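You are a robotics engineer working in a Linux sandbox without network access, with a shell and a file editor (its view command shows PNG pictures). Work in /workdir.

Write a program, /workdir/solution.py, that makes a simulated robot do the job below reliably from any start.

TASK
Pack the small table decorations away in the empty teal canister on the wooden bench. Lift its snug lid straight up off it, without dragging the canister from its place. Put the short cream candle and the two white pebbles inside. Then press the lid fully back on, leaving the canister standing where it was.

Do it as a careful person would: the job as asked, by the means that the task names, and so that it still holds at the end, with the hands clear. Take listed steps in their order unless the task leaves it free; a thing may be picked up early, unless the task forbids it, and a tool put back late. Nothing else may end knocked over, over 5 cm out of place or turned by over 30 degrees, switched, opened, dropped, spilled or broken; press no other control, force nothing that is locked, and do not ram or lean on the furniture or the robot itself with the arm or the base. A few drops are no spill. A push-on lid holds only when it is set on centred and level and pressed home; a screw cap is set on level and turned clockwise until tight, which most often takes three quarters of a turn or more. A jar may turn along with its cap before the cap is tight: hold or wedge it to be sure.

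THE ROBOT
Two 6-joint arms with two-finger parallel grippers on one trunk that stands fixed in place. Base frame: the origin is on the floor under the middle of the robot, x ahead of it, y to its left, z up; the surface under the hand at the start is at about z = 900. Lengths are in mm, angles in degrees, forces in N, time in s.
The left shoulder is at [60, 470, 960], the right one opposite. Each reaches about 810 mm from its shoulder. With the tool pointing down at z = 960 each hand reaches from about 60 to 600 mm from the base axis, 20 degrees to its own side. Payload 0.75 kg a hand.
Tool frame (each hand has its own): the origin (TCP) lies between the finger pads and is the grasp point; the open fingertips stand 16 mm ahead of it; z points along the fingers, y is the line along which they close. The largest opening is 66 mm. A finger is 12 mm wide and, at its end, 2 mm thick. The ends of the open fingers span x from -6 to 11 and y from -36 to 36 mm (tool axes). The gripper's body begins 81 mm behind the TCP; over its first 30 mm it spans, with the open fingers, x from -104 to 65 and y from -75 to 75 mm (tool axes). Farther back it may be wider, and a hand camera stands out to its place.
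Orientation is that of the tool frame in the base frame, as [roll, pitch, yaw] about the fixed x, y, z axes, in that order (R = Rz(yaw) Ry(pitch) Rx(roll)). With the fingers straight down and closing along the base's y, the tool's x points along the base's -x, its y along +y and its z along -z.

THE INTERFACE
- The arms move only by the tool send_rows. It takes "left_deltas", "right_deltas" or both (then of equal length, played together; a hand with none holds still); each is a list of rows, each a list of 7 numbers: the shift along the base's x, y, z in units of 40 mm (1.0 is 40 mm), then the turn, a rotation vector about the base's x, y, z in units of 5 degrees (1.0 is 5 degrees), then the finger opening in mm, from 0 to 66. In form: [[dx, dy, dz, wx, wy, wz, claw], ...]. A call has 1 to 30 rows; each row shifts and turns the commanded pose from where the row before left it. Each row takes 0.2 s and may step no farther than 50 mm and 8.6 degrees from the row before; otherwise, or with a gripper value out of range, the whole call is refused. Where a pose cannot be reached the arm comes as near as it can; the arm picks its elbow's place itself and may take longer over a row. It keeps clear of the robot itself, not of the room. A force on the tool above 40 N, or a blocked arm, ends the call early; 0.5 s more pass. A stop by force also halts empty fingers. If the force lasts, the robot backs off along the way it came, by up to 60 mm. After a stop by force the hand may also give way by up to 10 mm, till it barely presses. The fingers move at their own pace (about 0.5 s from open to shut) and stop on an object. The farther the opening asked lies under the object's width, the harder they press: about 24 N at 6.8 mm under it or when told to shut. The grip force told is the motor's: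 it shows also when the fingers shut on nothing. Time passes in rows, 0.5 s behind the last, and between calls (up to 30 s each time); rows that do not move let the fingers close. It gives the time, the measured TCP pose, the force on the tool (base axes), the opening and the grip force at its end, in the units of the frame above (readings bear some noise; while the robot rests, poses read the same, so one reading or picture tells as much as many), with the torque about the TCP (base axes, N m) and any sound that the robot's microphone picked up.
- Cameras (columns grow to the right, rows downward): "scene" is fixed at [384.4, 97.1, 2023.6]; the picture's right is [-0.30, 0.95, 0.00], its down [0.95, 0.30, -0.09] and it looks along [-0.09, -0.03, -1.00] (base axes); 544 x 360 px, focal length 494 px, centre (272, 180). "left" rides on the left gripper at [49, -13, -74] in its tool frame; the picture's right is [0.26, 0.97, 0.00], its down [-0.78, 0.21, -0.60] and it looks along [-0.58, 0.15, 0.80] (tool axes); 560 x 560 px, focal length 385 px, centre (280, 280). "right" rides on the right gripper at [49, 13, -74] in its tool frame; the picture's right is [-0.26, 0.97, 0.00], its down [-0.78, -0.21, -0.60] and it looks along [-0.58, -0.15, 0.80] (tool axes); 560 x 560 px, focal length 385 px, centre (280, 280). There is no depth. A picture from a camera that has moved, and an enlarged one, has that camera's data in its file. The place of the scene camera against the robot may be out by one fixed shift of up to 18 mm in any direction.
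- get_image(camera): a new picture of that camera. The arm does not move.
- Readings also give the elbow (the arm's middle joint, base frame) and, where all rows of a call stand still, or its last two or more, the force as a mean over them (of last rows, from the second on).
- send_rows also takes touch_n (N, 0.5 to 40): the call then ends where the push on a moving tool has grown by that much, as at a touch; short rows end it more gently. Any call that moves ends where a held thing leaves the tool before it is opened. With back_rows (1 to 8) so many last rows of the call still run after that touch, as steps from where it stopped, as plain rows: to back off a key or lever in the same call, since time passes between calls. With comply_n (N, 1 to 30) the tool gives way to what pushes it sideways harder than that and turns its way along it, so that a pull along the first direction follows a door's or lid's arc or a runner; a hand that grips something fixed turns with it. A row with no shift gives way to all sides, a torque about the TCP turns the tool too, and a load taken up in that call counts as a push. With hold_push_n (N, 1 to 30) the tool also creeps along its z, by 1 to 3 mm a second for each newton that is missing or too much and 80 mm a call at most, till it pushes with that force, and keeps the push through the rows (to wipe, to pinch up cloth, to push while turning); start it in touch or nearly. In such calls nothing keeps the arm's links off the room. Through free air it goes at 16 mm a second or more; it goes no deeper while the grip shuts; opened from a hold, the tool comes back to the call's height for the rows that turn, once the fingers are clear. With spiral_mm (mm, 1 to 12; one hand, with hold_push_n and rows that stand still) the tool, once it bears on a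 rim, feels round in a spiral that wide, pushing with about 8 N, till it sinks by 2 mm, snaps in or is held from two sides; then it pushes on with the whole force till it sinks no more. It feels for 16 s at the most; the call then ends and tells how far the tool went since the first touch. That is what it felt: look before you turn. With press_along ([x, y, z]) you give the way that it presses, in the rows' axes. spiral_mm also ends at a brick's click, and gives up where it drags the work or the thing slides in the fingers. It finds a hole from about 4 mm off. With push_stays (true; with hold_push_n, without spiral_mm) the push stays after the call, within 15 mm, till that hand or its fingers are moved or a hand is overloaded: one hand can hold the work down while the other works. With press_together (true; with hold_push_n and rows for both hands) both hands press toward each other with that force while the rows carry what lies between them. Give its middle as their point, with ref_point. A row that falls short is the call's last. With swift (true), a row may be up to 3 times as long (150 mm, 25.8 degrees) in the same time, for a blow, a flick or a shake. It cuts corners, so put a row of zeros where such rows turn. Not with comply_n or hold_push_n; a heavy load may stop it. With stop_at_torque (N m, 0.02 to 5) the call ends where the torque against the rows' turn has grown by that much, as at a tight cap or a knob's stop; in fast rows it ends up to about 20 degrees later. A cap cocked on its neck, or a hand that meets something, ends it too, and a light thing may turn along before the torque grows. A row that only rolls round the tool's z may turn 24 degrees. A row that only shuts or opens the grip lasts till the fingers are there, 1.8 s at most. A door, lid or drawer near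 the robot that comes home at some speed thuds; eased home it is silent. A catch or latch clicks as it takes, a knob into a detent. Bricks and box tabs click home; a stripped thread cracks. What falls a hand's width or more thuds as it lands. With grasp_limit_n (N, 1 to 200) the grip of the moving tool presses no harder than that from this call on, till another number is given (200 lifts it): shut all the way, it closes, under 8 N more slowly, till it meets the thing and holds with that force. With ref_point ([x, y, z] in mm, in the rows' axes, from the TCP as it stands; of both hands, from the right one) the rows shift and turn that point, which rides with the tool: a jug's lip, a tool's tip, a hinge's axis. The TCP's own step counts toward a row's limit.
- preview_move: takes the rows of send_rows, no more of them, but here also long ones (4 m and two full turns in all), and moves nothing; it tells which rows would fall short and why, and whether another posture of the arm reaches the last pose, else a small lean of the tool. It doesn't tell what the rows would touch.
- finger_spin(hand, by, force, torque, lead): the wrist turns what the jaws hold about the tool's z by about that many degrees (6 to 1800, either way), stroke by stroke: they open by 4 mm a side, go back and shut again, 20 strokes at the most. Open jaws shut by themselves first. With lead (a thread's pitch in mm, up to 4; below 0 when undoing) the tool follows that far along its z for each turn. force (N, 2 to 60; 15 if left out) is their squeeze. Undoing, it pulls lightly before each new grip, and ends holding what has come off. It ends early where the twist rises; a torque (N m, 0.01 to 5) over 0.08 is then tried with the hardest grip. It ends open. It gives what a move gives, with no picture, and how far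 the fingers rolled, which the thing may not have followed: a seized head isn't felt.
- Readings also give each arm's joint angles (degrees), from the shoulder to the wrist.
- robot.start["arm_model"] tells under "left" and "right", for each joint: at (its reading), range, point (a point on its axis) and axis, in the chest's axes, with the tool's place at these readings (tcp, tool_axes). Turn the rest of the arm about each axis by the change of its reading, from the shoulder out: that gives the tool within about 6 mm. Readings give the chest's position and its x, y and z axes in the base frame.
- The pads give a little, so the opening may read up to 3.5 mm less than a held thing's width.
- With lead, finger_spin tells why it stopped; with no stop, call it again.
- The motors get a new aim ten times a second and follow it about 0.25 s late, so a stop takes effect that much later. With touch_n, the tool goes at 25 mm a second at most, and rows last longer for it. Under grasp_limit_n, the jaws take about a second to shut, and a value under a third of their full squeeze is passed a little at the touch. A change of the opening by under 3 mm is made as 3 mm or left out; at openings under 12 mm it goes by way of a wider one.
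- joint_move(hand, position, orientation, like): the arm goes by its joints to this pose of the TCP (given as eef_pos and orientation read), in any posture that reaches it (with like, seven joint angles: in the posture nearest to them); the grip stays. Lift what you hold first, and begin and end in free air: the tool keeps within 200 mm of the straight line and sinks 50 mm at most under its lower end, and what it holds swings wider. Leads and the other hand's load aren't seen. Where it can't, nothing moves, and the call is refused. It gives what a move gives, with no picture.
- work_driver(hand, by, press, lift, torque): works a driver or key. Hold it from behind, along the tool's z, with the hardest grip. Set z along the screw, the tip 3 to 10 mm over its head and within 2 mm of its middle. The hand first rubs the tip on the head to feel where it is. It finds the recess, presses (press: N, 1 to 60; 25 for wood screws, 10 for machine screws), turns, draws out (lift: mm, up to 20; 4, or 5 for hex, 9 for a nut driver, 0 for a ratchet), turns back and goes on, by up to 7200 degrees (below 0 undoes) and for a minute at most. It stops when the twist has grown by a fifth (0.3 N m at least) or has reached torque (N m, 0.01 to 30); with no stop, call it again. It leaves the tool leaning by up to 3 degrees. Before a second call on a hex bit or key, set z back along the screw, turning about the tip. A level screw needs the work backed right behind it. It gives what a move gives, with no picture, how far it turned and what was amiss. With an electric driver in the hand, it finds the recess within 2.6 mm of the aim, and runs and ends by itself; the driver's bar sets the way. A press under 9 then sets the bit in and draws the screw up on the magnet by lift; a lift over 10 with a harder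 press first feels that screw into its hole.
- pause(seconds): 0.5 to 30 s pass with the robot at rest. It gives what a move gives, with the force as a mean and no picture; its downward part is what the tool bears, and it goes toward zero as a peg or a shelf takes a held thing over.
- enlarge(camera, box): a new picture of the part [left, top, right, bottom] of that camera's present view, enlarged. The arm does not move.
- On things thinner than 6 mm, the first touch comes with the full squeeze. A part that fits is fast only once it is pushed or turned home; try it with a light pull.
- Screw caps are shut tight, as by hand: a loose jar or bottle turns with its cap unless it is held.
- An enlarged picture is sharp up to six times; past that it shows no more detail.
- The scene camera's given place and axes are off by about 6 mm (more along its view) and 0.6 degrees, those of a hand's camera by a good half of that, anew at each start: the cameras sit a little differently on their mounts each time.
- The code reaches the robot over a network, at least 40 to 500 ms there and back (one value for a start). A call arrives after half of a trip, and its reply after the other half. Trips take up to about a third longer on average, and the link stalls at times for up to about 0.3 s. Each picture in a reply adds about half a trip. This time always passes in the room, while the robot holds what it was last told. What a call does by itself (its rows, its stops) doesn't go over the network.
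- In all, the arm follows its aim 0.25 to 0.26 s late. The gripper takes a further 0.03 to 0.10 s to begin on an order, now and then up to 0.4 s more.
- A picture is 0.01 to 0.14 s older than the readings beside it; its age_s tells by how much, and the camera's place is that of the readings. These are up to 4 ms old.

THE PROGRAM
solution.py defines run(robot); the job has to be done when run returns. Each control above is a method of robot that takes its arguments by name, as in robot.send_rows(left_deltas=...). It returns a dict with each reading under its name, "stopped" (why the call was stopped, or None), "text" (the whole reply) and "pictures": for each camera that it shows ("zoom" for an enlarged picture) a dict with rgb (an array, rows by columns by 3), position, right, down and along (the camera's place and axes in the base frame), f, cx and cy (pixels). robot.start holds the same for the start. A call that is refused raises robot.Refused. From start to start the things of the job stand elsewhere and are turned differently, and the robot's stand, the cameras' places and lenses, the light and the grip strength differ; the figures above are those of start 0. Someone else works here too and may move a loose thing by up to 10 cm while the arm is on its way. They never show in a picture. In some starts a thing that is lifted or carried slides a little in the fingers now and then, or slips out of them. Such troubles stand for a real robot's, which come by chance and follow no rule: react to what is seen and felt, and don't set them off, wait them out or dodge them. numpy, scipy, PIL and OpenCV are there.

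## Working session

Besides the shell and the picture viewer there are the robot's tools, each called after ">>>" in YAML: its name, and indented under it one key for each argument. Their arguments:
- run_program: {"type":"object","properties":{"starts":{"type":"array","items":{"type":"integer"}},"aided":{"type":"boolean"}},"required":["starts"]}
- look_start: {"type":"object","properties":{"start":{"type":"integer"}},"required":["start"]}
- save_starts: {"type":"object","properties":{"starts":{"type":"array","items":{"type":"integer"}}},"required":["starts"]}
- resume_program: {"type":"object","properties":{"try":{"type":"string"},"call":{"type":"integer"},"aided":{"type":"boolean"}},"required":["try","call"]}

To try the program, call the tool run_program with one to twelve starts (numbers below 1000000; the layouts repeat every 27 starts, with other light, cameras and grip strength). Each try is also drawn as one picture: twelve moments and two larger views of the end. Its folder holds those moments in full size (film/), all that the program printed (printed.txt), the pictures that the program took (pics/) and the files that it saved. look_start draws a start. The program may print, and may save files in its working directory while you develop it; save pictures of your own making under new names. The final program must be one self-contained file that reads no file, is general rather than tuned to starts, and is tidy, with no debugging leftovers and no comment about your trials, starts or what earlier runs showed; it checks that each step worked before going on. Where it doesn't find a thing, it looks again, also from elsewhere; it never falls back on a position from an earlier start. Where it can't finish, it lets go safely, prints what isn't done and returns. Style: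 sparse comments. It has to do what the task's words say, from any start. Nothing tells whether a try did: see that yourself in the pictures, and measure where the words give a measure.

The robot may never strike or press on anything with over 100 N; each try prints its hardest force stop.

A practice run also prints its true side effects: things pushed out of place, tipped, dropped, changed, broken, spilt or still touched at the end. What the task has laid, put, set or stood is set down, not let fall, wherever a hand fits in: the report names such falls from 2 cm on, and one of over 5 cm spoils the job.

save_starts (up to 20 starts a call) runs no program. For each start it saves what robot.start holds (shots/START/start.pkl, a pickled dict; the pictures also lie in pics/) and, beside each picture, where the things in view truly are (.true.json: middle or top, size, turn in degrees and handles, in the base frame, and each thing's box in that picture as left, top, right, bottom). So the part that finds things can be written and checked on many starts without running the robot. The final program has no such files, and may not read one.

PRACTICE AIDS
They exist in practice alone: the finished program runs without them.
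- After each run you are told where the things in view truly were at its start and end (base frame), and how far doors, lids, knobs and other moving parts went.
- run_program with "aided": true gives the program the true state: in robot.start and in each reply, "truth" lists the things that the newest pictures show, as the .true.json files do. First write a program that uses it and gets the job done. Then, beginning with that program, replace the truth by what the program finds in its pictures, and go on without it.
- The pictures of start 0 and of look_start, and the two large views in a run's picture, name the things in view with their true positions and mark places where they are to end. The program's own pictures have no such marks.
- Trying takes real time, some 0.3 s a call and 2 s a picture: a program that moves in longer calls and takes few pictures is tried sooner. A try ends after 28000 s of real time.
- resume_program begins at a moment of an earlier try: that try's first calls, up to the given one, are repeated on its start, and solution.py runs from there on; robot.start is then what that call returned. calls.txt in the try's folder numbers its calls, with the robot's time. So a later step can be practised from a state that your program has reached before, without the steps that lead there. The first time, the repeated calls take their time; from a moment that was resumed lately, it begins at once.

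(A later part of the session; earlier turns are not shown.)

```bash
cd /workdir; cat src/5_plan.py src/6_job.py
```

```text
CLUTTER_HEIGHT, CANISTER_BERTH = 45.0, 6.0


@dataclass
class Choice:
    cost: float
    p: np.ndarray
    axes: np.ndarray


def cheapest(costs, places, axes, surcharge, batch=16):
    """The pose of least cost; the surcharge on poses is worked out only as long as they can still win."""
    best, order = Choice(np.inf, places[0], axes[0]), np.argsort(costs)
    for some in np.split(order, range(batch, len(order), batch)):
        if costs[some[0]] >= best.cost:
            break
        for cost, k in zip(costs[some] + surcharge(places[some], axes[some]), some):
            if cost < best.cost:
                best = Choice(cost, places[k], axes[k])
    return best


def grid(*values):
    return np.array(list(product(*values)), float).T


def shortfall(gap, wanted):
    return np.maximum(wanted - gap, 0) ** 2


def gap_to(points, thing, hollow=False):
    """The least distance from each set of points to an upright cylinder round the thing, or to its wall."""
    own = thing.points()
    side = apart(points, thing.p) - apart(own, thing.p).max()
    if hollow:
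        side = abs(side + 1) - 1
    over = points[..., 2] - own[:, 2].max()
    return np.where((side > 0) & (over > 0), np.hypot(side, over), np.maximum(side, over)).min(-1)


def clear_strip(view, things):
    """The x of the bench's front edge and of the clutter at its back, either side of the things."""
    view = view.moved(view.position)
    for thing in things:
        view.hide(thing.points())
    x, y = np.mgrid[200:700:2, -300:300:4]
    uv = view.project(np.stack([x, y, np.full(x.shape, BENCH_Z)], -1))
    seen = cv2.erode(sample(view.clear, uv), disc(2)) > 0
    red, green, _ = np.moveaxis(np.log(cv2.medianBlur(sample(view.rgb, uv), 5) + 5.0), -1, 0)
    middle = np.median([thing.p[0] for thing in things])
    light, hue = (level - np.median(level[seen & (abs(x - middle) < 30)]) for level in (red, green - red))
    wood = seen & (light > -0.22) & (hue > -0.08) & (hue < 0.1)
    rows = x[median_filter(wood.sum(1) / (seen.sum(1) + 5), 15) < 0.6, 0]
    return rows[rows < middle].max(initial=200), rows[rows > middle].min(initial=700) - 20


class Planner:
    """Chooses grasps, places and ways that keep the hands clear of the things and of the clutter."""

    def __init__(self, view, things, arms):
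        self.overhead, self.things, self.arms = view, things, arms
        self.front, self.back = clear_strip(view, things)

    def gap(self, points, ignored=None):
        """The least distance from each set of points to the things that no hand holds."""
        skipped = [ignored] + [arm.load for arm in self.arms]
        return np.min([gap_to(points, thing) - CANISTER_BERTH * (thing.kind == "canister")
                       for thing in self.things if thing not in skipped], axis=0)

    def clutter_gap(self, points):
        return np.maximum(self.back - points[..., 0], points[..., 2] - BENCH_Z - CLUTTER_HEIGHT).min(-1)

    def crowding(self, arm, p, axes, width, ignored=None):
        """The cost of what is near the hand in these poses and on its way to them."""
        points = arm.body(p, axes, width)
        points = np.concatenate([points - back * axes[:, None, :, 2] for back in (0, 25, 50)], 1)
        gap = self.gap(points, ignored)
        return np.where(gap < 3, np.inf, shortfall(gap, 16) / 15 + np.maximum(5 - self.clutter_gap(points), 0) / 5)

    def grasp(self, arm, thing, lean, least=-15.0, like=None):
        """The best way to take a thing, with the hand leaning by about lean and turned much as in like."""
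        swings, leans = grid(range(-90, 91, 10), np.arange(least, 47.5, 5))
        axes = tool_axes(arm.facing(thing.p) + swings, leans)
        p = thing.grip_point() - axes @ (FINGERTIP - UP * GRIP_DEPTH)
        spans = np.ptp(thing.solids()[-1] @ axes[..., 1].T, axis=0)
        costs = (leans - lean) ** 2 / 100 + (swings / 70) ** 2 + (spans - spans.min()) / 2.5
        alike = False if like is None else np.linalg.norm(rotvec(axes @ like.T), axis=1) < 4
        costs -= 0.7 * alike
        costs[~arm.reaches(p + UP * (28 if thing.kind == "lid" else 5), axes, 3 * alike) | (spans > OPEN - 10)] = np.inf
        return cheapest(costs, p, axes, lambda p, axes: self.crowding(arm, p, axes, min(spans.min() + 26, OPEN), thing))

    def vantage(self, arm, p, axes, distance):
        """A pose that looks at p from so far back, raised till the hand is well clear."""
        for rise in range(0, 150, 10):
            pose = arm.backed(p + UP * rise, axes, distance)
            if self.gap(arm.body(*pose, max(arm.width, arm.grip))) > 12:
                break
        return pose

    def place(self, arm, near, worth):
        """Where and how to set the load down, within sight from above. worth gives the cost of leaving it so."""
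        x, y, swings = grid(range(-200, 201, 20), range(-200, 201, 20), range(-60, 61, 20))
        sites = at_height(near, BENCH_Z) + np.c_[x, y, 0 * x]
        level = arm.carried(np.zeros(3), arm.levelled(0))
        radius = apart(level.points(), level.p).max()
        axes = turn((arm.facing(sites) + swings)[:, None] * UP) @ arm.levelled(0)
        p = arm.standing(sites, axes)
        room = np.minimum(sites[:, 0] - self.front, self.back - sites[:, 0]) - radius
        canister = next(thing for thing in self.things if thing.kind == "canister")
        hidden = ~self.overhead.sees(sites, 35)
        hidden |= beyond(self.overhead, canister.points(), self.overhead.project(sites)) < radius / 2
        costs = (swings / 70) ** 2 + shortfall(room, 60) / 600 + np.hypot(x, y) / 200 + 8 * hidden
        costs[(room < 12) | (self.gap(sites[:, None]) < radius + 22) | ~arm.reaches(p + UP * 10, axes)] = np.inf

        def surcharge(p, axes):
            crowding = self.crowding(arm, p, axes, min(arm.width + 18, OPEN))
            return [cost + worth(arm.carried(*pose)) if cost < np.inf else cost for cost, *pose in zip(crowding, p, axes)]

        return cheapest(costs, p, axes, surcharge)

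    def way_in(self, arm, canister, candle):
        """The deepest pose in which the fingers can let go: the candle to one side, a pebble away from it."""
        facing = arm.facing(canister.p)
        swings, leans, depths, shifts = grid(range(-90, 91, 15), range(0, 37, 4), range(24, 66, 2), range(-3, 16, 3))
        axes = tool_axes(facing + swings, leans)
        mouth = canister.p + UP * CAN_HEIGHT + np.cross(axes[..., 1], UP) * shifts[:, None]
        p = mouth + axes[..., 2] * (depths - FINGERTIP[2])[:, None]
        middles = p + axes @ arm.hold.p
        costs = (middles[:, 2] - BENCH_Z) / 8 + (swings / 90) ** 2
        if arm.load.kind == "candle":
            costs += slant(axes @ arm.hold.axes @ arm.plumb) ** 2 / 25 - abs((middles - canister.p) @ heading(facing + 90)) / 5
        elif candle:
            costs += shortfall(apart(middles, candle.p), 44) / 80
        costs[~arm.reaches(p, axes)] = np.inf

        def touching(p, axes):
            gap = gap_to(arm.body(p, axes, arm.width + 7), canister, hollow=True)
            return np.where(gap > 2, shortfall(gap, 5.5) / 6, np.inf)

        return cheapest(costs, p, axes, touching, 200)

    def route(self, arm, p, axes):
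        """The lowest way to a pose that keeps clear."""
        def gaps(poses):
            points = arm.body(*map(np.array, zip(*poses)), max(arm.width, arm.grip))
            return np.minimum(self.gap(points), self.clutter_gap(points))

        start, end = (arm.p, arm.axes), arm.backed(p, axes)
        at_ends, ways = gaps([start, end]), []
        for lift in (None, 0, 25, 50, 75, 100, 130, 160):
            over = [] if lift is None else [(at_height(q, max(arm.p[2], p[2]) + lift), a) for q, a in (start, end)]
            stops = [start, *over, end]
            path = [arm.backed(*pose) for a, b in zip(stops, stops[1:]) for pose in arm.line(a, b)]
            from_ends = np.array([[norm(q - start[0]), norm(q - end[0])] for q, _ in path])
            gap = gaps(path)
            lack = (np.minimum((at_ends + 0.5 * from_ends).min(1) - 2, 28) - gap).max()
            if lack <= 0:
                return path
            if gap.min() > min(at_ends.min() - 3, 8):
                ways.append((lack + len(path) / 10, path))
        if not ways:
            raise Setback("there is no clear way for the hand")
        return min(ways, key=lambda way: way[0])[1]


SURE = {"canister": 0.5, "lid": 0.6, "candle": 0.7, "pebble": 0.8}
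# How far each hand should lean to take each kind; the left one has farther to reach afterwards.
LEAN = {"right": {"candle": 27.0, "pebble": 10.0}, "left": {"candle": 30.0, "pebble": 25.0}}
LEAST_LEAN = {"right": -15.0, "left": 10.0}
# Costs of a plan beyond which the other hand is asked.
AWKWARD_GRASP, AWKWARD_ENTRY = 4.0, 14.5
SETBACKS = 16


class Job:
    def __init__(self, robot):
        self.scene = Overhead(robot)
        self.left, self.right = self.arms = Arm(robot, "left"), Arm(robot, "right")
        self.plan = self.canister = self.lid = self.candle_inside = None
        self.items, self.wanted = [], ["candle", "pebble", "pebble"]
        self.sealed = False

    def do(self):
        for arm in self.arms:
            self.park(arm)
        self.scene.set_height()
        bench = Bench(self.scene.tiles())
        for arm in self.arms:
            arm.bench = bench
            arm.look()
        setbacks, remembered = 0, []
        while not self.sealed:
            try:
                self.let_go()
                self.survey(remembered)
                if self.lid.on_canister:
                    self.uncover()
                elif self.wanted:
                    self.pack()
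                else:
                    self.cover()
                remembered = self.plan.things
            except Setback as setback:
                setbacks, remembered = setbacks + 1, []
                if setbacks > SETBACKS:
                    raise
                print(f"Trying again: {setback}.")

    def lid_fast(self):
        """The lid pops as it comes loose and snaps as it takes hold."""
        return self.right.heard.rfind("snap") >= self.right.heard.rfind("pop")

    def undone(self):
        return [f"a {kind} is not in the canister" for kind in self.wanted] + [
            "the lid is not pressed back on"] * (not self.sealed)

    # Finding things

    def views(self):
        """Pictures of the bench: from above first, then from the hands."""
        yield self.scene.whole
        yield self.scene.look()
        for arm in self.arms:
            arm.grip = OPEN
            for toward, distance in ((65, 460), (45, 500), (22, 400), (-10, 300)):
                p = at_height(SHOULDER[arm.side] + distance * heading(arm.inward * toward), 1140)
                arm.move(*arm.backed(p, tool_axes(arm.inward * toward)))
                yield arm.look()
            self.park(arm)

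    def find(self, kind, count, others, remembered):
        """Up to count things of a kind, away from the others. Remembered ones make up for any hidden from above."""
        found = []

        def wanted(thing):
            foot = at_height(thing.p, BENCH_Z)[None]
            return len(found) < count and all(gap_to(foot, other) > 0 for other in others + found)

        for view in self.views() if count else ():
            for thing in filter(wanted, spot(view, kind)):
                if view is self.scene.whole and thing.match < 0.9:
                    thing = fit(self.scene.close_up(thing), thing, 8)
                if thing.match > SURE[kind]:
                    found.append(thing)
            for thing in filter(wanted, [thing for thing in remembered if thing.kind == kind]):
                found.append(thing)
            if len(found) == count:
                break
        for arm in self.arms:
            self.park(arm)
        return found

    def survey(self, remembered):
        self.scene.look()
        things = self.find("lid", 1, [], remembered)
        if not things:
            raise Setback("the lid is not to be seen")
        if things[0].on_canister:
            things.append(Thing("canister", at_height(things[0].p, BENCH_Z)))
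        else:
            things += self.find("canister", 1, things, remembered)
        if len(things) < 2:
            raise Setback("the canister is not to be seen")
        for kind in ("candle", "pebble"):
            things += self.find(kind, self.wanted.count(kind), things, remembered)
        self.lid, self.canister, *items = things
        # What slipped away over the open canister and is nowhere on the bench has fallen in.
        for item in self.items:
            gone = self.wanted.count(item.kind) > sum(seen.kind == item.kind for seen in items)
            if gone and apart(item.p, self.canister.p) < 75 and item.p[2] > BENCH_Z + 70:
                self.note_packed(item)
        self.items = items
        self.plan = self.plan or Planner(self.scene.whole, things, self.arms)
        self.plan.things = things

    def note_packed(self, item):
        self.wanted.remove(item.kind)
        if item.kind == "candle":
            self.candle_inside = item

    def sight(self, arm, thing):
        """Measures a thing anew with the hand's camera; gives how far it was from where it was thought to be."""
        view = arm.look()
        if arm.load:
            view.hide(arm.load.points())
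        rise = 2.5 * (thing.kind != "pebble")
        seen = fit(view, thing, 12, rise)
        if seen.match < 0.8:
            known = [other for other in self.plan.things if other is not thing and other.kind == thing.kind]
            for other in spot(view, thing.kind, rise):
                near = apart(other.p, thing.p) < 130 and all(apart(other.p, k.p) > 20 for k in known)
                if near and other.match > seen.match + 0.1:
                    seen = other
        if seen.match < 0.5:
            raise Setback(f"the {thing.kind} is not where it was")
        shift = apart(seen.p, thing.p)
        thing.become(seen)
        return shift

    def sight_load(self, arm):
        """Measures how the load sits in the fingers."""
        if arm.load.kind != "pebble":
            view = arm.look()
            seen = max(fit(view, arm.load, 3, 2, 2), fit(view, arm.load, 8, 4, 6), key=lambda thing: thing.match)
            if seen.match > 0.6:
                arm.note_hold(seen)

    # Moving things

    def travel(self, arm, p, axes):
        while self.plan.gap(arm.body(arm.p, arm.axes, arm.width)) < 1 and arm.p[2] < BENCH_Z + 220:
            arm.move(*arm.backed(arm.p + UP * 20, arm.axes), step=7)
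        arm.follow(self.plan.route(arm, p, axes))

    def park(self, arm):
        p = arm.calibration.shoulder + PARKED
        if norm(arm.p - p) > 60 and self.plan:
            self.travel(arm, p, tool_axes(0))
        elif norm(arm.p - p) > 60:
            arm.move(p, tool_axes(0))

    def let_go(self):
        """Sets down what is still held and takes both hands away."""
        for arm in self.arms:
            if arm.load:
                self.put_down(arm, self.plan.place(arm, arm.load.p, lambda thing: apart(thing.p, arm.load.p) / 50))
            self.park(arm)

    def pick(self, arm, thing, lean, least=-15.0):
        arm.grip, axes, shift = OPEN, None, np.inf
        for distance in (120, 55, 55, 55, 55):
            grasp = self.plan.grasp(arm, thing, lean, least, axes)
            if grasp.cost == np.inf:
                raise Setback(f"the {arm.side} hand cannot get at the {thing.kind}")
            if shift < 5:
                break
            axes = grasp.axes
            self.travel(arm, *self.plan.vantage(arm, grasp.p, axes, distance))
            shift = max(self.sight(arm, thing), distance - 55)
        else:
            raise Setback(f"the {thing.kind} does not stay in place")
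        p, axes = grasp.p, grasp.axes
        span = np.ptp(thing.solids()[-1] @ axes[:, 1])
        arm.grip = min(span + 22, OPEN)
        self.travel(arm, p - 32 * axes[:, 2], axes)
        if arm.lower(p, axes):
            arm.set_grip(0)
        if not 0.6 * span < arm.width < span + 8:
            arm.set_grip(span + 22)
            arm.move(arm.p - 45 * axes[:, 2], axes)
            raise Setback(f"the fingers missed the {thing.kind}")
        off = (thing.p - arm.p) @ arm.axes[:, 1]
        arm.load, arm.plumb = thing, thing.axes.T @ UP
        arm.note_hold(replace(thing, p=thing.p - off * arm.axes[:, 1], on_canister=False))
        held = arm.p
        for height in (15, 28, 42) if thing.kind == "lid" else (25,):
            arm.move(*arm.backed(held + UP * height, axes), step=4)

    def put_down(self, arm, place):
        if place.cost == np.inf:
            raise Setback(f"there is no room for the {arm.load.kind}")
        self.travel(arm, place.p + UP * 24, place.axes)
        site = place.p + place.axes @ arm.hold.p
        self.sight_load(arm)
        axes = arm.levelled(tool_bearing(place.axes))
        arm.lower(arm.standing(site, axes) - UP, axes, step=4)
        arm.relax()
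        thing = arm.load
        arm.release(arm.width + 18)
        thing.p = thing.p + UP * (BENCH_Z - thing.points()[:, 2].min())
        arm.move(*arm.backed(arm.p - 45 * axes[:, 2], axes), step=10)

    # The steps of the job

    def uncover(self):
        arm = self.right
        self.pick(arm, self.lid, 0.0, 0.0)
        if self.lid_fast():
            arm.lower(arm.p + self.canister.p + UP * LID_SEAT - self.lid.p, arm.axes, step=4)
            arm.release(OPEN)
            raise Setback("the lid did not come off")
        aside = self.canister.p + [0, -190, 0]
        self.put_down(arm, self.plan.place(arm, aside, lambda lid: apart(lid.p, aside) / 40))

    def pack(self):
        """Packs one item. Where the left hand cannot reach into the canister, it leaves the item for the right one."""
        if not self.items:
            raise Setback(f"a {self.wanted[0]} is not to be seen")

        def leans(arm, thing):
            return LEAN[arm.side][thing.kind], LEAST_LEAN[arm.side]

        def cost(arm, thing):
            return self.plan.grasp(arm, thing, *leans(arm, thing)).cost + AWKWARD_GRASP * (arm is self.left)

        first = [item for item in self.items if item.kind == self.items[0].kind]
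        arm, item = min(product(self.arms, first), key=lambda choice: cost(*choice))
        self.pick(arm, item, *leans(arm, item))
        self.sight_load(arm)
        if arm is self.left:
            relay = self.plan.place(arm, self.canister.p * [1, 0, 1], lambda left: cost(self.right, left))
            if self.put_in(arm, AWKWARD_ENTRY + relay.cost):
                return
            self.put_down(arm, relay)
            self.park(arm)
            self.pick(self.right, item, *leans(self.right, item))
            self.sight_load(self.right)
        if not self.put_in(self.right, np.inf):
            raise Setback("the hand cannot get into the canister")

    def put_in(self, arm, limit):
        """Puts the load into the canister, unless the way in costs too much; tells whether it did."""
        item, canister, shift = arm.load, self.canister, np.inf
        for back, aside in ((60, 0), (60, 55), (60, -55), (120, 0), (60, 0), (60, 0)):
            way = self.plan.way_in(arm, canister, self.candle_inside)
            if way.cost >= limit:
                return False
            under = min((arm.hold.points() @ way.axes[2]).min(), -20)
            entry = arm.backed(at_height(canister.p - way.axes @ arm.hold.p, BENCH_Z + CAN_HEIGHT + 16 - under), way.axes)
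            if shift < 6:
                break
            offset = about("z", tool_bearing(way.axes)) @ [-back, aside, 0]
            self.travel(arm, *self.plan.vantage(arm, entry[0] + offset, way.axes, 0))
            self.sight_load(arm)
            with suppress(Setback):
                shift = self.sight(arm, canister)
        else:
            raise Setback("the canister is not where it was")
        self.travel(arm, *entry)
        halfway = arm.backed(way.p + UP * 25, way.axes)
        arm.move(*halfway, step=6)
        if not arm.lower(way.p, way.axes, step=5) and item.p[2] > BENCH_Z + CAN_HEIGHT - 12:
            raise Setback(f"the {item.kind} does not go into the canister")
        held = arm.width
        for _ in range(3):
            arm.release(held + 7)
            arm.set_grip(held - 12)
            if arm.width < held - 8:
                break
            # It lies on the others, still between the fingers.
            arm.set_grip(held + 7)
            arm.move(*arm.backed(arm.p + UP * 10, way.axes), step=5)
        self.note_packed(item)
        self.items.remove(item)
        self.plan.things.remove(item)
        arm.move(*halfway, step=8)
        arm.move(*entry, step=10)
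        return True

    def cover(self):
        arm, canister = self.right, self.canister
        press = self.plan.grasp(arm, Thing("lid", canister.p + UP * (LID_SEAT + 5)), 0.0, 0.0)
        if press.cost == np.inf:
            raise Setback("the canister is out of reach")
        lean = float(slant(press.axes[:, 2]))
        for distance in (60, 30):
            self.travel(arm, *arm.backed(press.p, press.axes, distance))
            self.sight(arm, canister)
        self.pick(arm, self.lid, lean, lean)
        seat = canister.p + UP * LID_SEAT
        toward = tool_bearing(press.axes)
        self.travel(arm, seat + UP * 36 - arm.levelled(toward) @ arm.hold.p, arm.levelled(toward))
        for nudge in ((0, 0), (0, 0), (3, 0), (-3, 0), (0, 3), (0, -3)):
            self.sight_load(arm)
            axes = arm.levelled(toward)
            p = seat + axes @ ([*nudge, 0] - arm.hold.p)
            arm.move(p + UP * 28, axes, step=5)
            if arm.lower(p + UP * 5, axes, step=3):
                break
            arm.move(p + UP * 30, axes, step=5)
        else:
            raise Setback("the lid does not go over the rim")
        # The fingers open under the push and end it on the lid's top, so that they cannot pull the lid loose again.
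        for force in arm.pushes():
            if self.lid_fast() and arm.load:
                arm.release(arm.width + 16)
            elif self.lid_fast() and force >= 10:
                break
        arm.relax()
        arm.release(OPEN)
        arm.move(*arm.backed(arm.p, axes, 50), step=8)
        if not self.lid_fast():
            raise Setback("the lid did not snap on")
        self.lid.on_canister = True
        self.sight(arm, self.lid)
        self.sealed = True


def run(robot):
    job = Job(robot)
    for stage in (job.do, job.let_go):
        try:
            stage()
        except (Setback, robot.Refused) as trouble:
            print(f"Stopped: {trouble}.")
    print(f"Not done: {'; '.join(job.undone())}." if job.undone() else "The decorations are packed and the lid is on.")
```

```bash
cd /workdir; cat dev/dbg.py dev/ed.py dev/rep.sh dev/core.py dev/smoke.py dev/e18.py dev/e17.py; ls runs | tail -30; ls runs/026_*; cp -r src dev/src_v4
```

```text
# ---------------- development tracing (not in the final program)
import time as _t, os as _os
np.set_printoptions(precision=1, suppress=True, linewidth=200)
_T = {'t': 0, 'n': 0}
import builtins as _b
def print(*a):
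    with open('log.txt', 'a') as f: _b.print(*a, file=f)
    if str(a[0]).startswith(('Trying', 'Stopped', 'Not done', 'The deco', 'END')): _b.print('%.0f' % _T['t'], *a)
def _wrap(cls, name, show):
    f = getattr(cls, name)
    def g(self, *a, **k):
        try:
            r = f(self, *a, **k)
        except Setback as e:
            print('   !!', name, e); raise
        s = show(self, r, *a, **k)
        if s: print('%6.1f' % _T['t'], name, s)
        return r
    setattr(cls, name, g)
def _th(t): return '%s%s %s m%.2f' % (t.kind, '~' if t.lying() else '', t.p, t.match) + (' yaw%.0f sz%s' % (bearing(t.axes[:, 0]) % 180, (t.size * [38, 27, 21])[:2]) if t.kind == 'pebble' else '')
def _ch(arm, c): return 'c%.1f p%s swing%.0f lean%.0f' % (c.cost, c.p, tool_bearing(c.axes) - arm.facing(c.p), slant(c.axes[:, 2]) * np.sign(c.axes[2, 0] * -1 + 1e-9))
_rd = Arm.read
def _read(self, reply):
    _T['t'] = reply['time']; _T['reply'] = reply
    _rd(self, reply)
    h = [l for l in reply['text'].splitlines() if l.startswith('heard')]
    if h or reply['stopped']: print('%6.1f' % _T['t'], '   >>', h, reply['stopped'] or '', 'p', self.p, 'w', self.width)
    open('trace.txt', 'a').write('%6.1f %s p%s F%s w%.1f lean%.1f way%s bias%s %s\n' % (_T['t'], self.side[0], self.p, np.array(reply[self.side + '_force']), self.width, slant(self.axes[:, 2]), self.way.astype(int), self.bias, h or ''))
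    if 'pushes' in _T: _T['pushes'].append('%.1f' % self.p[2])
Arm.read = _read
_lw = Arm.lower
def _lower(self, p, axes, **k):
    _T['pushes'] = []
    try: r = _lw(self, p, axes, **k)
    finally: print('%6.1f' % _T['t'], '   lower to', p, 'off', self.p - p, ' '.join(_T.pop('pushes')))
    return r
Arm.lower = _lower
_pr = Arm.pushes
def _pushes(self):
    p = self.p
    for f in _pr(self):
        print('%6.1f' % _T['t'], '   push %.0f moved' % f, self.p - p, 'lid z', self.load.p[2] if self.load else '')
        yield f
Arm.pushes = _pushes
_fo = Arm.follow
def _follow(self, path):
    b = self.bias; _fo(self, path)
    import pickle
    pickle.dump(dict(side=self.side, n=len(path), goal=inverse(self.side, *self.calibration.as_read(*path[-1])), q=self.q, way=self.way, bias=b, err=self.p - path[-1][0], load=self.load and self.load.kind, t=_T['t']), open('moves.pkl', 'ab'))
Arm.follow = _follow
def _draw(view, t, name):
    im = view.rgb.copy(); im[view.clear == 0] = im[view.clear == 0] // 2 + np.array([0, 0, 70], np.uint8)
    for s in t.solids():
        cv2.polylines(im, [np.round(np.clip(silhouette(view, s)[0], -3000, 3000) * 16).astype(np.int32)], True, (255, 0, 255), 1, cv2.LINE_AA, 4)
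    _T['n'] += 1
    cv2.putText(im, '%s %.2f t%.0f' % (t.kind, t.match, _T['t']), (5, 30), 0, 0.6, (255, 0, 0), 2)
    cv2.imwrite('fit%03d_%s.jpg' % (_T['n'], name), im[..., ::-1])
    import pickle
    pickle.dump((view.picture['f'], view.picture['cx'], view.picture['cy'], cv2.imencode('.png', view.rgb)[1], view.position, view.axes, np.packbits(view.clear), t.kind, t.p, t.axes, t.size), open('fit%03d.pkl' % _T['n'], 'wb'))
_lk = Arm.look
def _look(self):
    p, n = self.p.copy(), self.calibration.sightings
    v = _lk(self); _T['view'] = v
    _T['look'] = 'reg%s' % (self.p - p) if self.calibration.sightings > n else 'NOREG'
    return v
Arm.look = _look
_sg = Job.sight
def _sight(self, arm, thing):
    p = thing.p.copy()
    try: return _sg(self, arm, thing)
    finally:
        _draw(_T['view'], thing, thing.kind); print('%6.1f' % _T['t'], '  sight#%d' % _T['n'], arm.side, _th(thing), 'd', thing.p - p, _T['look'])
Job.sight = _sight
_sl = Job.sight_load
def _sight_load(self, arm):
    t = arm.load; p, a = t.p.copy(), t.axes.copy(); h = arm.hold
    _sl(self, arm)
    if t.kind != 'pebble':
        _draw(_T['view'], t, 'held'); print('%6.1f' % _T['t'], '  held#%d' % _T['n'], _th(t), 'dhold', arm.hold.p - h.p, 'tilt', rotvec(arm.hold.axes @ h.axes.T), 'SAME' if arm.hold is h else '', _T['look'])
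Job.sight_load = _sight_load
_wrap(Job, 'survey', lambda s, r, *a: ' | '.join(_th(t) for t in s.plan.things))
_wrap(Job, 'pick', lambda s, r, arm, thing, *a: '%s %s w%.1f %s' % (arm.side, thing.kind, arm.width, _ch(arm, Choice(0, arm.p, arm.axes))))
_wrap(Planner, 'place', lambda s, r, arm, *a: _ch(arm, r))
_wrap(Planner, 'way_in', lambda s, r, arm, can, c: _ch(arm, r) + ' item%s' % (arm.carried(r.p, r.axes).p - can.p))
_wrap(Overhead, 'set_height', lambda s, r: str(s.shift))
_wrap(Arm, 'set_grip', lambda s, r, w: '%.0f -> %.1f z%.1f' % (w, s.width, s.p[2]))
_run = run
def run(robot):
    t0 = _t.process_time()
    _run(robot)
    print('END t', _T['t'], 'cpu %.0f' % (_t.process_time() - t0))
def sub(path, old, new):
    path = '/workdir/' + path
    s = open(path).read()
    assert s.count(old) == 1, (path, old, s.count(old))
    open(path, 'w').write(s.replace(old, new))
V,S,A,C,P,J,D='src/1_view.py','src/2_shapes.py','src/3_arm.py','src/4_scene.py','src/5_plan.py','src/6_job.py','dev/dbg.py'
#!/bin/sh
# brief report of runs
for d in "$@"; do echo "== $d"; grep -E "Trying|Stopped|Not done|END|>>|NOREG|way_in|pick|place" $d/log.txt | grep -v "^ *!!" | awk '/way_in/{w=$0;next} {if(w)print w;w="";print}' | cut -c1-130; done
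import glob,pickle,json,sys
for _f in sorted(glob.glob('/workdir/src/*.py')): exec(compile(open(_f).read(),_f,'exec'))
from PIL import Image
np.set_printoptions(precision=1,suppress=True,linewidth=160)
def load(path):
    p=json.load(open(path[:-4]+'.json'));p['rgb']=np.array(Image.open(path).convert('RGB'));return View(p)
import pickle, runpy, os
os.makedirs('/tmp/smoke',exist_ok=True); os.chdir('/tmp/smoke')
g=runpy.run_path('/workdir/solution.py')
class R:
    start=pickle.load(open('/workdir/shots/0/start.pkl','rb'))
    class Refused(Exception): pass
g['Job'](R()); print('smoke ok')

# experiment: pictures at the entry and from above the open canister
def _save(view, job, name):
    import pickle
    _T['n'] += 1
    c = job.canister
    pickle.dump(dict(picture=dict(rgb=view.rgb, f=view.f, cx=view.middle[0] + .5, cy=view.middle[1] + .5), position=view.position, axes=view.axes, clear=view.clear, can=c.p, wanted=list(job.wanted)), open('%s%03d.pkl' % (name, _T['n']), 'wb'))
    cv2.imwrite('%s%03d.jpg' % (name, _T['n']), view.rgb[..., ::-1])
def _peek(self):
    arm = self.right; arm.grip = OPEN
    facing = arm.facing(self.canister.p)
    axes = turn(35 * heading(facing - 90)) @ tool_axes(facing + 160)
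    self.travel(arm, self.canister.p + UP * (CAN_HEIGHT + 150) - axes @ arm.camera_place, axes)
    v = arm.look()
    _save(v, self, 'peek'); print('peek', arm.q, 'cam', v.position - self.canister.p, 'axis', v.axes[:, 2], _T['look'])
_pk = Job.pack
def _pack2(self):
    _pk(self)
    self.let_go(); _peek(self)
Job.pack = _pack2
_mv = Arm.move
def _move(self, p, axes, step=18.0):
    job = _T['job']
    if step == 6 and self.load:
        c = replace(job.canister)
        try: job.sight(self, c)
        except Setback: pass
        print('ENTRY', self.load.kind, self.side, 'm%.2f' % c.match, c.p - job.canister.p, _T['look'])
    _mv(self, p, axes, step)
Arm.move = _move
_do = Job.do
def _do2(self):
    _T['job'] = self; _do(self)
Job.do = _do2

# experiment: items are dropped near the canister's mouth
_DROPS = {}
_f2 = Arm.follow
def _follow2(self, path):
    job = _T['job']
    if self.load and _DROPS.get(self.load.kind) and len(path) > 2:
        c = [self.carried(*q).p for q in path]
        d = [apart(q, job.canister.p) + max(q[2] - 1060, 0) * 0 for q in c]
        want = _DROPS[self.load.kind][0]
        k = int(np.argmin(abs(np.array(d) - want))) if want else len(path) - 1
        if (want and abs(d[k] - want) < 9) or (not want and c[-1][2] < 1035 and d[-1] < 40):
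            _DROPS[self.load.kind].pop(0)
            _f2(self, path[:k + 1])
            print('Trying: drop', self.load.kind, 'at %.0f' % apart(self.load.p, job.canister.p), self.load.p)
            self.grip = self.width + 8; self.drive([], 3)
            self.grip = 0; self.drive([], 3)
    _f2(self, path)
Arm.follow = _follow2
_do = Job.do
def _do2(self):
    _T['job'] = self
    r = np.random.default_rng()
    _DROPS.update(candle=[r.choice([0, 40, 55, 65])], pebble=[r.choice([45, 55, 65]), 0])
    _do(self)
Job.do = _do2
023_start12
023_start13
023_start2
023_start5
024_start11
024_start16
024_start18
024_start9
025_start0
025_start15
025_start19
025_start4
026_start0
026_start10
026_start15
026_start19
026_start4
026_start9
027_start1
027_start12
027_start16
027_start18
027_start3
027_start5
028_start28
028_start30
028_start33
028_start35
028_start36
028_start39
runs/026_start0:
calls.txt
drop003.jpg
film
film.png
fit001.pkl
fit001_lid.jpg
fit002.pkl
fit002_lid.jpg
fit004.pkl
fit004_lid.jpg
fit005.pkl
fit005_lid.jpg
fit006.pkl
fit006_lid.jpg
fit007.pkl
fit007_lid.jpg
fit008.pkl
fit008_lid.jpg
fit009.pkl
fit009_lid.jpg
fit010.pkl
fit010_lid.jpg
log.txt
moves.pkl
pics
printed.txt
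solution.py
trace.txt

runs/026_start10:
calls.txt
drop003.jpg
film
film.png
fit001.pkl
fit001_lid.jpg
fit002.pkl
fit002_lid.jpg
log.txt
moves.pkl
pics
printed.txt
solution.py
trace.txt

runs/026_start15:
calls.txt
drop003.jpg
film
film.png
fit001.pkl
fit001_lid.jpg
fit002.pkl
fit002_lid.jpg
log.txt
moves.pkl
pics
printed.txt
solution.py
trace.txt

runs/026_start19:
calls.txt
drop003.jpg
drop008.jpg
film
film.png
fit001.pkl
fit001_lid.jpg
fit002.pkl
fit002_lid.jpg
fit004.pkl
fit004_canister.jpg
fit005.pkl
fit005_canister.jpg
fit006.pkl
fit006_lid.jpg
fit007.pkl
fit007_lid.jpg
log.txt
moves.pkl
pics
printed.txt
solution.py
trace.txt

runs/026_start4:
calls.txt
drop003.jpg
drop008.jpg
film
film.png
fit001.pkl
fit001_lid.jpg
fit002.pkl
fit002_lid.jpg
fit004.pkl
fit004_canister.jpg
fit005.pkl
fit005_canister.jpg
fit006.pkl
fit006_lid.jpg
fit007.pkl
fit007_lid.jpg
fit009.pkl
fit009_canister.jpg
fit010.pkl
fit010_canister.jpg
fit011.pkl
fit011_lid.jpg
fit012.pkl
fit012_lid.jpg
fit013.pkl
fit013_canister.jpg
fit014.pkl
fit014_canister.jpg
fit015.pkl
fit015_lid.jpg
fit016.pkl
fit016_lid.jpg
fit017.pkl
fit017_held.jpg
fit018.pkl
fit018_lid.jpg
log.txt
moves.pkl
pics
printed.txt
solution.py
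trace.txt

runs/026_start9:
calls.txt
drop003.jpg
film
film.png
fit001.pkl
fit001_lid.jpg
fit002.pkl
fit002_lid.jpg
log.txt
moves.pkl
pics
printed.txt
solution.py
trace.txt
```

View /workdir/start0/pics/000_scene.png

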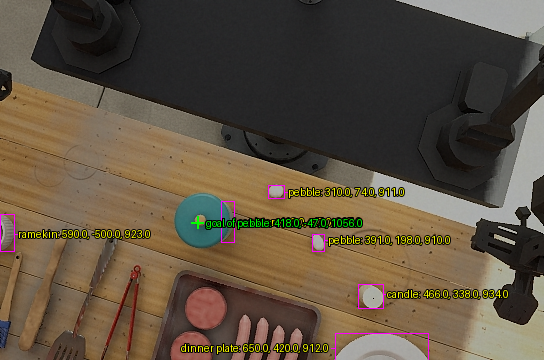

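```bash
cd /workdir; for d in runs/026_start4 runs/026_start19 runs/026_start0; do echo == $d; grep -E "survey|Trying" $d/log.txt | cut -c1-260; ls $d/pics | wc -l; done; ls runs/026_start4/pics | head -80
```

```text
== runs/026_start4
   0.0 survey lid [ 351.8  -57.3 1021. ] m0.75 | canister [351.8 -57.3 900. ] m0.00
Trying: drop at 86.48606203268969 [ 368.6 -142.2 1089.4]
Trying again: dropped on purpose.
  58.0 survey lid [ 402.2 -328.4  900. ] m0.92 | canister [350.5 -57.4 900. ] m0.55
Trying: drop at 35.75314530462048 [ 357.   -93.6 1087.7]
Trying again: dropped on purpose.
 118.0 survey lid [ 350.9 -404.9  900. ] m0.93 | canister [350.5 -57.4 900. ] m0.56
Trying again: the lid slipped out of the fingers.
 167.9 survey lid [ 347.8 -420.8  900. ] m0.95 | canister [350.5 -57.4 900. ] m0.55
84
== runs/026_start19
   3.8 survey lid [ 400.8 -175.8 1021. ] m0.97 | canister [ 400.8 -175.8  900. ] m0.00
Trying: drop at 51.52164739291211 [ 401.6 -227.4 1091.1]
Trying again: dropped on purpose.
  46.8 survey lid [ 374.2 -502.9  900. ] m0.95 | canister [ 400.7 -175.8  900. ] m0.99
Trying: drop at 34.39171077061601 [ 397.4 -209.2 1084.4]
Trying again: dropped on purpose.
   !! survey the lid is not to be seen
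Trying again: the lid is not to be seen.
   !! survey the lid is not to be seen
Trying again: the lid is not to be seen.
   !! survey the canister is not to be seen
Trying again: the canister is not to be seen.
   !! survey the lid is not to be seen
Trying again: the lid is not to be seen.
   !! survey the lid is not to be seen
Trying again: the lid is not to be seen.
   !! survey the lid is not to be seen
Trying again: the lid is not to be seen.
   !! survey the lid is not to be seen
192
== runs/026_start0
   0.0 survey lid [ 417.4  -40.7 1021. ] m0.97 | canister [417.4 -40.7 900. ] m0.00
Trying: drop at 16.829203610152792 [ 414.4  -57.3 1090.7]
Trying again: dropped on purpose.
  82.2 survey lid [ 418.   -40.9 1021. ] m0.79 | canister [418.  -40.9 900. ] m0.00
Trying again: the lid is not where it was.
 129.6 survey lid [ 418.1  -40.8 1021. ] m0.73 | canister [418.1 -40.8 900. ] m0.00
Trying again: the lid is not where it was.
 177.3 survey lid [ 418.3  -41.  1021. ] m0.77 | canister [418.3 -41.  900. ] m0.00
Trying again: the lid is not where it was.
 224.5 survey lid [ 419.1  -40.4 1021. ] m0.79 | canister [419.1 -40.4 900. ] m0.00
Trying again: the lid is not where it was.
 274.5 survey lid [ 417.7  -41.2 1021. ] m0.79 | canister [417.7 -41.2 900. ] m0.00
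Trying again: the lid is not where it was.
 324.1 survey lid [ 418.2  -41.2 1021. ] m0.78 | canister [418.2 -41.2 900. ] m0.00
Trying again: the lid is not where it was.
   !! survey the lid is not to be seen
Trying again: the lid is not to be seen.
 417.2 survey lid [ 418.3  -40.7 1021. ] m0.76 | canister [418.3 -40.7 900. ] m0.00
170
000_left.json
000_left.png
000_right.json
000_right.png
000_scene.json
000_scene.png
001_scene.json
001_scene.png
002_zoom.json
002_zoom.png
003_zoom.json
003_zoom.png
004_zoom.json
004_zoom.png
005_zoom.json
005_zoom.png
006_zoom.json
006_zoom.png
007_zoom.json
007_zoom.png
009_left.json
009_left.png
010_right.json
010_right.png
011_scene.json
011_scene.png
012_zoom.json
012_zoom.png
015_right.json
015_right.png
017_right.json
017_right.png
039_zoom.json
039_zoom.png
040_right.json
040_right.png
043_scene.json
043_scene.png
044_zoom.json
044_zoom.png
047_right.json
047_right.png
049_right.json
049_right.png
052_right.json
052_right.png
054_right.json
054_right.png
077_zoom.json
077_zoom.png
078_right.json
078_right.png
081_scene.json
081_scene.png
082_zoom.json
082_zoom.png
083_zoom.json
083_zoom.png
086_right.json
086_right.png
088_right.json
088_right.png
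091_right.json
091_right.png
093_right.json
093_right.png
112_scene.json
112_scene.png
113_zoom.json
113_zoom.png
114_zoom.json
114_zoom.png
116_right.json
116_right.png
119_right.json
119_right.png
121_right.json
121_right.png
124_right.json
124_right.png
```

```bash
cd /workdir; for d in runs/027_*; do echo == $d; grep -E "survey|Trying|Not done|deco" $d/log.txt | cut -c1-330; done
```

```text
== runs/027_start1
   0.0 survey lid [ 445.2  -51.7 1021. ] m1.00 | canister [445.2 -51.7 900. ] m0.00 | candle [554.8 165.3 930. ] m1.00 | pebble [532.3  84.8 910.5] m1.00 yaw37 sz[37.6 25.3] | pebble [473.  113.7 910.5] m1.00 yaw10 sz[35.2 29.2]
  50.5 survey lid [ 445.  -241.8  900. ] m1.00 | canister [445.9 -51.9 900. ] m0.95 | candle [554.8 165.2 930. ] m1.00 | pebble [532.2  84.7 910.5] m1.00 yaw37 sz[37.7 25.4] | pebble [473.  113.8 910.5] m1.00 yaw10 sz[35.2 29.4]
Trying: drop candle at 63 [ 384.9  -36.  1117.5]
Trying again: the candle slipped out of the fingers.
 139.0 survey lid [ 445.  -241.9  900. ] m1.00 | canister [446.  -51.9 900. ] m0.95 | candle~ [374.4 227.4 922. ] m1.00 | pebble [532.2  84.7 910.5] m1.00 yaw37 sz[37.5 25.5] | pebble [473.  113.7 910.5] m1.00 yaw8 sz[35.1 29.3]
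 235.3 survey lid [ 445.  -241.8  900. ] m1.00 | canister [445.  -52.1 900. ] m0.94 | pebble [532.3  84.7 910.5] m1.00 yaw37 sz[37.6 25.3] | pebble [472.9 113.7 910.5] m1.00 yaw9 sz[35.1 29.2]
Trying: drop pebble at 61 [ 445.9 -112.8 1078.3]
Trying again: the pebble slipped out of the fingers.
 366.4 survey lid [ 445.2 -242.4  900. ] m1.00 | canister [445.  -52.3 900. ] m0.91 | pebble [532.2  84.7 910.5] m1.00 yaw37 sz[37.6 25.4]
Trying: drop pebble at 27 [ 445.8  -26.1 1012.6]
Trying again: the pebble slipped out of the fingers.
 501.0 survey lid [ 445.2 -242.4  900. ] m1.00 | canister [446.  -52.1 900. ] m0.73
The decorations are packed and the lid is on.
== runs/027_start12
   0.0 survey lid [ 285.5 -146.1 1021. ] m1.00 | canister [ 285.5 -146.1  900. ] m0.00 | candle [364.7 122.6 930. ] m1.00 | pebble [455.9  66.8 910.5] m1.00 yaw59 sz[35.8 26.7] | pebble [341.4 191.9 910.5] m1.00 yaw11 sz[35.7 29.5]
  54.7 survey lid [ 325.6 -332.7  900. ] m1.00 | canister [ 281.8 -144.3  900. ] m1.00 | candle [364.7 122.6 930. ] m1.00 | pebble [455.9  66.8 910.5] m1.00 yaw60 sz[35.9 26.7] | pebble [341.4 191.9 910.5] m1.00 yaw11 sz[35.6 29.6]
Trying again: the candle slipped out of the fingers.
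  97.0 survey lid [ 325.6 -332.6  900. ] m1.00 | canister [ 281.8 -144.3  900. ] m1.00 | candle [362.1 121.1 930. ] m1.00 | pebble [455.9  66.8 910.5] m1.00 yaw60 sz[35.9 26.7] | pebble [341.4 191.9 910.5] m1.00 yaw11 sz[35.6 29.5]
Trying: drop candle at 69 [ 244.1  -87.1 1111.3]
Trying again: the candle slipped out of the fingers.
 197.8 survey lid [ 325.6 -332.6  900. ] m1.00 | canister [ 281.8 -144.2  900. ] m1.00 | pebble [455.8  66.7 910.5] m1.00 yaw60 sz[35.9 26.9] | pebble [341.4 191.9 910.5] m1.00 yaw11 sz[35.7 29.5]
Trying: drop pebble at 46 [ 247.9 -175.9 1119.2]
Trying again: the pebble slipped out of the fingers.
 330.9 survey lid [ 325.6 -332.7  900. ] m1.00 | canister [ 281.8 -144.4  900. ] m0.99 | pebble [455.8  66.7 910.5] m1.00 yaw60 sz[35.9 26.9]
Trying: drop pebble at 5 [ 282.4 -140.5 1019.1]
Trying again: the pebble slipped out of the fingers.
 483.0 survey lid [ 325.6 -332.7  900. ] m1.00 | canister [ 281.6 -144.2  900. ] m1.00
The decorations are packed and the lid is on.
== runs/027_start16
   0.0 survey lid [ 345.2  -60.4 1021. ] m0.98 | canister [345.2 -60.4 900. ] m0.00 | candle [443.4 143.5 930. ] m1.00 | pebble [367.8  79.4 910.5] m1.00 yaw174 sz[35.1 29.9] | pebble [499.   15.6 910.5] m1.00 yaw57 sz[36.6 25.9]
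  53.3 survey lid [ 365.1 -250.8  900. ] m0.96 | canister [345.1 -60.7 900. ] m0.96 | candle [443.4 143.5 930. ] m1.00 | pebble [367.8  79.4 910.5] m1.00 yaw175 sz[35.1 29.8] | pebble [498.9  15.6 910.5] m1.00 yaw57 sz[36.5 25.9]
Trying: drop candle at 31 [ 358.   -30.9 1113.1]
Trying again: the candle slipped out of the fingers.
 169.8 survey lid [ 365.1 -250.8  900. ] m0.95 | canister [345.  -60.3 900. ] m0.77 | pebble [367.6  79.3 910.5] m1.00 yaw173 sz[35.1 29.6] | pebble [498.9  15.6 910.5] m1.00 yaw57 sz[36.6 25.9]
Trying: drop pebble at 67 [ 323.3    3.7 1070. ]
Trying again: the pebble slipped out of the fingers.
 274.7 survey lid [ 365.1 -250.8  900. ] m0.95 | canister [344.8 -60.6 900. ] m0.66 | pebble [499.   15.6 910.5] m1.00 yaw57 sz[36.7 25.9]
Trying: drop pebble at 24 [ 354.4  -81.8 1035.1]
Trying again: the pebble slipped out of the fingers.
 390.7 survey lid [ 365.1 -250.8  900. ] m0.95 | canister [344.8 -60.8 900. ] m0.68
The decorations are packed and the lid is on.
== runs/027_start18
   0.0 survey lid [ 410.9 -159.3 1021. ] m0.95 | canister [ 410.9 -159.3  900. ] m0.00 | candle [483.  267.6 930. ] m0.91 | pebble [408.1  24.3 910.5] m1.00 yaw149 sz[37.4 25.6] | pebble [420.3 157.5 910.5] m1.00 yaw77 sz[35.6 28.8]
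  53.6 survey lid [ 429.4 -343.7  900. ] m0.99 | canister [ 410.2 -159.   900. ] m0.95 | candle [483.  267.6 930. ] m0.91 | pebble [408.1  24.3 910.5] m1.00 yaw149 sz[37.4 25.8] | pebble [420.2 157.6 910.5] m1.00 yaw78 sz[35.5 28.8]
Trying: drop candle at 67 [ 382.2  -98.7 1112.5]
Trying again: the candle slipped out of the fingers.
 198.1 survey lid [ 429.4 -343.7  900. ] m0.99 | canister [ 410.2 -159.1  900. ] m0.95 | pebble [409.2  25.9 910.5] m1.00 yaw147 sz[37.7 25.6] | pebble [420.2 157.5 910.5] m1.00 yaw77 sz[35.5 28.8]
Trying: drop pebble at 67 [ 386.7  -96.1 1095.9]
Trying again: the pebble slipped out of the fingers.
 286.7 survey lid [ 429.3 -343.7  900. ] m0.97 | canister [ 410.1 -159.2  900. ] m0.91 | pebble [420.2 157.5 910.5] m1.00 yaw77 sz[35.5 28.9]
Trying: drop pebble at 3 [ 412.3 -156.1 1024.4]
Trying again: the pebble slipped out of the fingers.
 424.4 survey lid [ 429.4 -343.7  900. ] m0.98 | canister [ 410.1 -159.2  900. ] m0.93
The decorations are packed and the lid is on.
== runs/027_start3
   0.0 survey lid [ 412.2   -7.5 1021. ] m1.00 | canister [412.2  -7.5 900. ] m0.00 | candle [377.  313.5 930. ] m1.00 | pebble [400.7 241.2 910.5] m1.00 yaw144 sz[37.6 26.2] | pebble [413.1 117.3 910.5] m1.00 yaw147 sz[35. 30.]
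  58.2 survey lid [ 411.8 -196.6  900. ] m1.00 | canister [411.9  -8.  900. ] m0.92 | candle [377.  313.5 930. ] m1.00 | pebble [400.7 241.1 910.5] m1.00 yaw143 sz[37.7 26.1] | pebble [413.  117.2 910.5] m1.00 yaw145 sz[35. 30.]
Trying: drop candle at 25 [ 433.2  -20.7 1032.1]
Trying again: the candle slipped out of the fingers.
 163.1 survey lid [ 411.8 -196.5  900. ] m1.00 | canister [414.4  -8.6 900. ] m0.68 | candle~ [702.1 417.7 922. ] m0.78 | pebble [400.7 241.2 910.5] m1.00 yaw143 sz[37.5 26.2] | pebble [413.1 117.3 910.5] m1.00 yaw146 sz[34.9 29.9]
Trying again: the candle is not where it was.
 222.1 survey lid [ 411.8 -196.6  900. ] m1.00 | canister [414.4  -8.6 900. ] m0.68 | candle~ [701.  418.5 922. ] m0.73 | pebble [400.8 241.2 910.5] m1.00 yaw143 sz[37.6 26.1] | pebble [413.  117.3 910.5] m1.00 yaw145 sz[35.  29.9]
Trying again: the candle is not where it was.
 280.3 survey lid [ 411.8 -196.6  900. ] m1.00 | canister [414.4  -8.6 900. ] m0.66 | candle~ [699.9 415.3 922. ] m0.74 | pebble [400.7 241.2 910.5] m1.00 yaw143 sz[37.5 26.2] | pebble [413.  117.3 910.5] m1.00 yaw145 sz[34.9 29.9]
Trying again: the candle is not where it was.
 345.6 survey lid [ 411.8 -196.6  900. ] m1.00 | canister [414.4  -8.6 900. ] m0.68 | pebble [400.7 241.2 910.5] m1.00 yaw143 sz[37.6 26.2] | pebble [413.1 117.2 910.5] m1.00 yaw145 sz[35. 30.]
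Trying: drop pebble at 70 [ 383.2   54.4 1097.1]
Trying again: the pebble slipped out of the fingers.
 428.1 survey lid [ 411.8 -196.5  900. ] m1.00 | canister [414.5  -8.7 900. ] m0.65 | candle~ [702.5 419.  922. ] m0.71 | pebble [400.7 241.2 910.5] m1.00 yaw143 sz[37.5 26.2] | pebble [375.   49.2 910.5] m0.85 yaw145 sz[36.9 31.1]
Trying again: the candle is not where it was.
 492.1 survey lid [ 411.8 -196.5  900. ] m1.00 | canister [414.5  -8.7 900. ] m0.65 | pebble [400.8 241.2 910.5] m1.00 yaw143 sz[37.5 26.3] | pebble [375.   49.2 910.5] m0.86 yaw146 sz[36.9 31.1]
Trying: drop pebble at 29 [ 431.2  -31.7 1011.1]
Trying again: the pebble slipped out of the fingers.
 635.1 survey lid [ 411.8 -196.6  900. ] m1.00 | canister [414.5  -8.7 900. ] m0.69 | candle~ [701.8 416.  922. ] m0.81 | pebble [378.9  55.2 910.5] m0.90 yaw145 sz[35.  30.2]
Trying again: the candle is not where it was.
 698.9 survey lid [ 411.8 -196.6  900. ] m1.00 | canister [414.5  -8.7 900. ] m0.66 | pebble [379.6  55.1 910.5] m1.00 yaw145 sz[36.6 31.2]
 806.0 survey lid [ 411.8 -196.6  900. ] m1.00 | canister [414.4  -8.9 900. ] m0.66 | candle~ [700.1 417.3 922. ] m0.74
Trying again: the candle is not where it was.
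 865.3 survey lid [ 411.8 -196.6  900. ] m1.00 | canister [414.4  -8.9 900. ] m0.66 | candle~ [703.  419.2 922. ] m0.72
Trying again: the candle is not where it was.
 923.9 survey lid [ 411.8 -196.5  900. ] m1.00 | canister [414.4  -8.9 900. ] m0.66 | candle~ [701.3 415.5 922. ] m0.77
Trying again: the candle is not where it was.
 982.8 survey lid [ 411.8 -196.6  900. ] m1.00 | canister [414.4  -8.9 900. ] m0.66 | candle~ [703.5 419.2 922. ] m0.71
Trying again: the candle is not where it was.
1040.2 survey lid [ 411.8 -196.6  900. ] m1.00 | canister [414.4  -8.9 900. ] m0.68 | candle~ [702.1 418.5 922. ] m0.74
Trying again: the candle is not where it was.
1097.1 survey lid [ 411.8 -196.6  900. ] m1.00 | canister [414.4  -8.9 900. ] m0.67 | candle~ [703.4 419.3 922. ] m0.74
Trying again: the candle is not where it was.
1161.2 survey lid [ 411.8 -196.6  900. ] m1.00 | canister [414.4  -8.9 900. ] m0.66
Trying again: a candle is not to be seen.
1216.3 survey lid [ 411.8 -196.6  900. ] m1.00 | canister [414.4  -8.9 900. ] m0.66
Trying again: a candle is not to be seen.
1273.0 survey lid [ 411.8 -196.5  900. ] m1.00 | canister [414.3  -8.9 900. ] m0.65
Not done: a candle is not in the canister; the lid is not pressed back on.
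== runs/027_start5
   0.0 survey lid [ 426.  -134.5 1021. ] m0.99 | canister [ 426.  -134.5  900. ] m0.00 | candle [419.   24.4 930. ] m1.00 | pebble [489.8  68.5 910.5] m1.00 yaw103 sz[38.6 25.9] | pebble [322.   94.5 910.5] m1.00 yaw159 sz[35.8 30.4]
  48.5 survey lid [ 405.9 -324.4  900. ] m1.00 | canister [ 426.5 -134.1  900. ] m1.00 | candle [419.   24.4 930. ] m1.00 | pebble [489.8  68.6 910.5] m1.00 yaw102 sz[38.6 25.9] | pebble [322.   94.5 910.5] m1.00 yaw159 sz[35.8 30.4]
Trying: drop candle at 24 [ 445.9 -146.1 1031.7]
Trying again: the candle slipped out of the fingers.
 150.4 survey lid [ 406.  -324.4  900. ] m1.00 | canister [ 426.3 -134.1  900. ] m1.00 | pebble [489.8  68.3 910.5] m1.00 yaw102 sz[39.2 26.1] | pebble [322.   94.5 910.5] m1.00 yaw159 sz[35.7 30.4]
Trying again: the fingers missed the pebble.
 184.8 survey lid [ 405.9 -324.4  900. ] m1.00 | canister [ 426.3 -134.2  900. ] m1.00 | pebble [489.8  68.3 910.5] m1.00 yaw102 sz[39.1 26.1] | pebble [322.   94.5 910.5] m1.00 yaw159 sz[35.7 30.5]
Trying: drop pebble at 62 [ 440.8 -194.6 1091.9]
Trying again: the pebble slipped out of the fingers.
 240.2 survey lid [ 406.  -324.4  900. ] m1.00 | canister [ 426.3 -134.1  900. ] m1.00 | pebble [489.8  68.4 910.5] m1.00 yaw102 sz[39.2 26.1] | pebble [ 541.5 -398.1  910.5] m0.87 yaw6 sz[35.2 26.5]
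Trying: drop pebble at 21 [ 425.7 -113.1 1033.5]
Trying again: the pebble slipped out of the fingers.
 327.1 survey lid [ 406.  -324.4  900. ] m1.00 | canister [ 426.4 -133.8  900. ] m1.00 | pebble [489.8  68.3 910.5] m1.00 yaw102 sz[39.2 26.2]
 421.2 survey lid [ 405.9 -324.3  900. ] m1.00 | canister [ 426.3 -134.1  900. ] m1.00
The decorations are packed and the lid is on.
```

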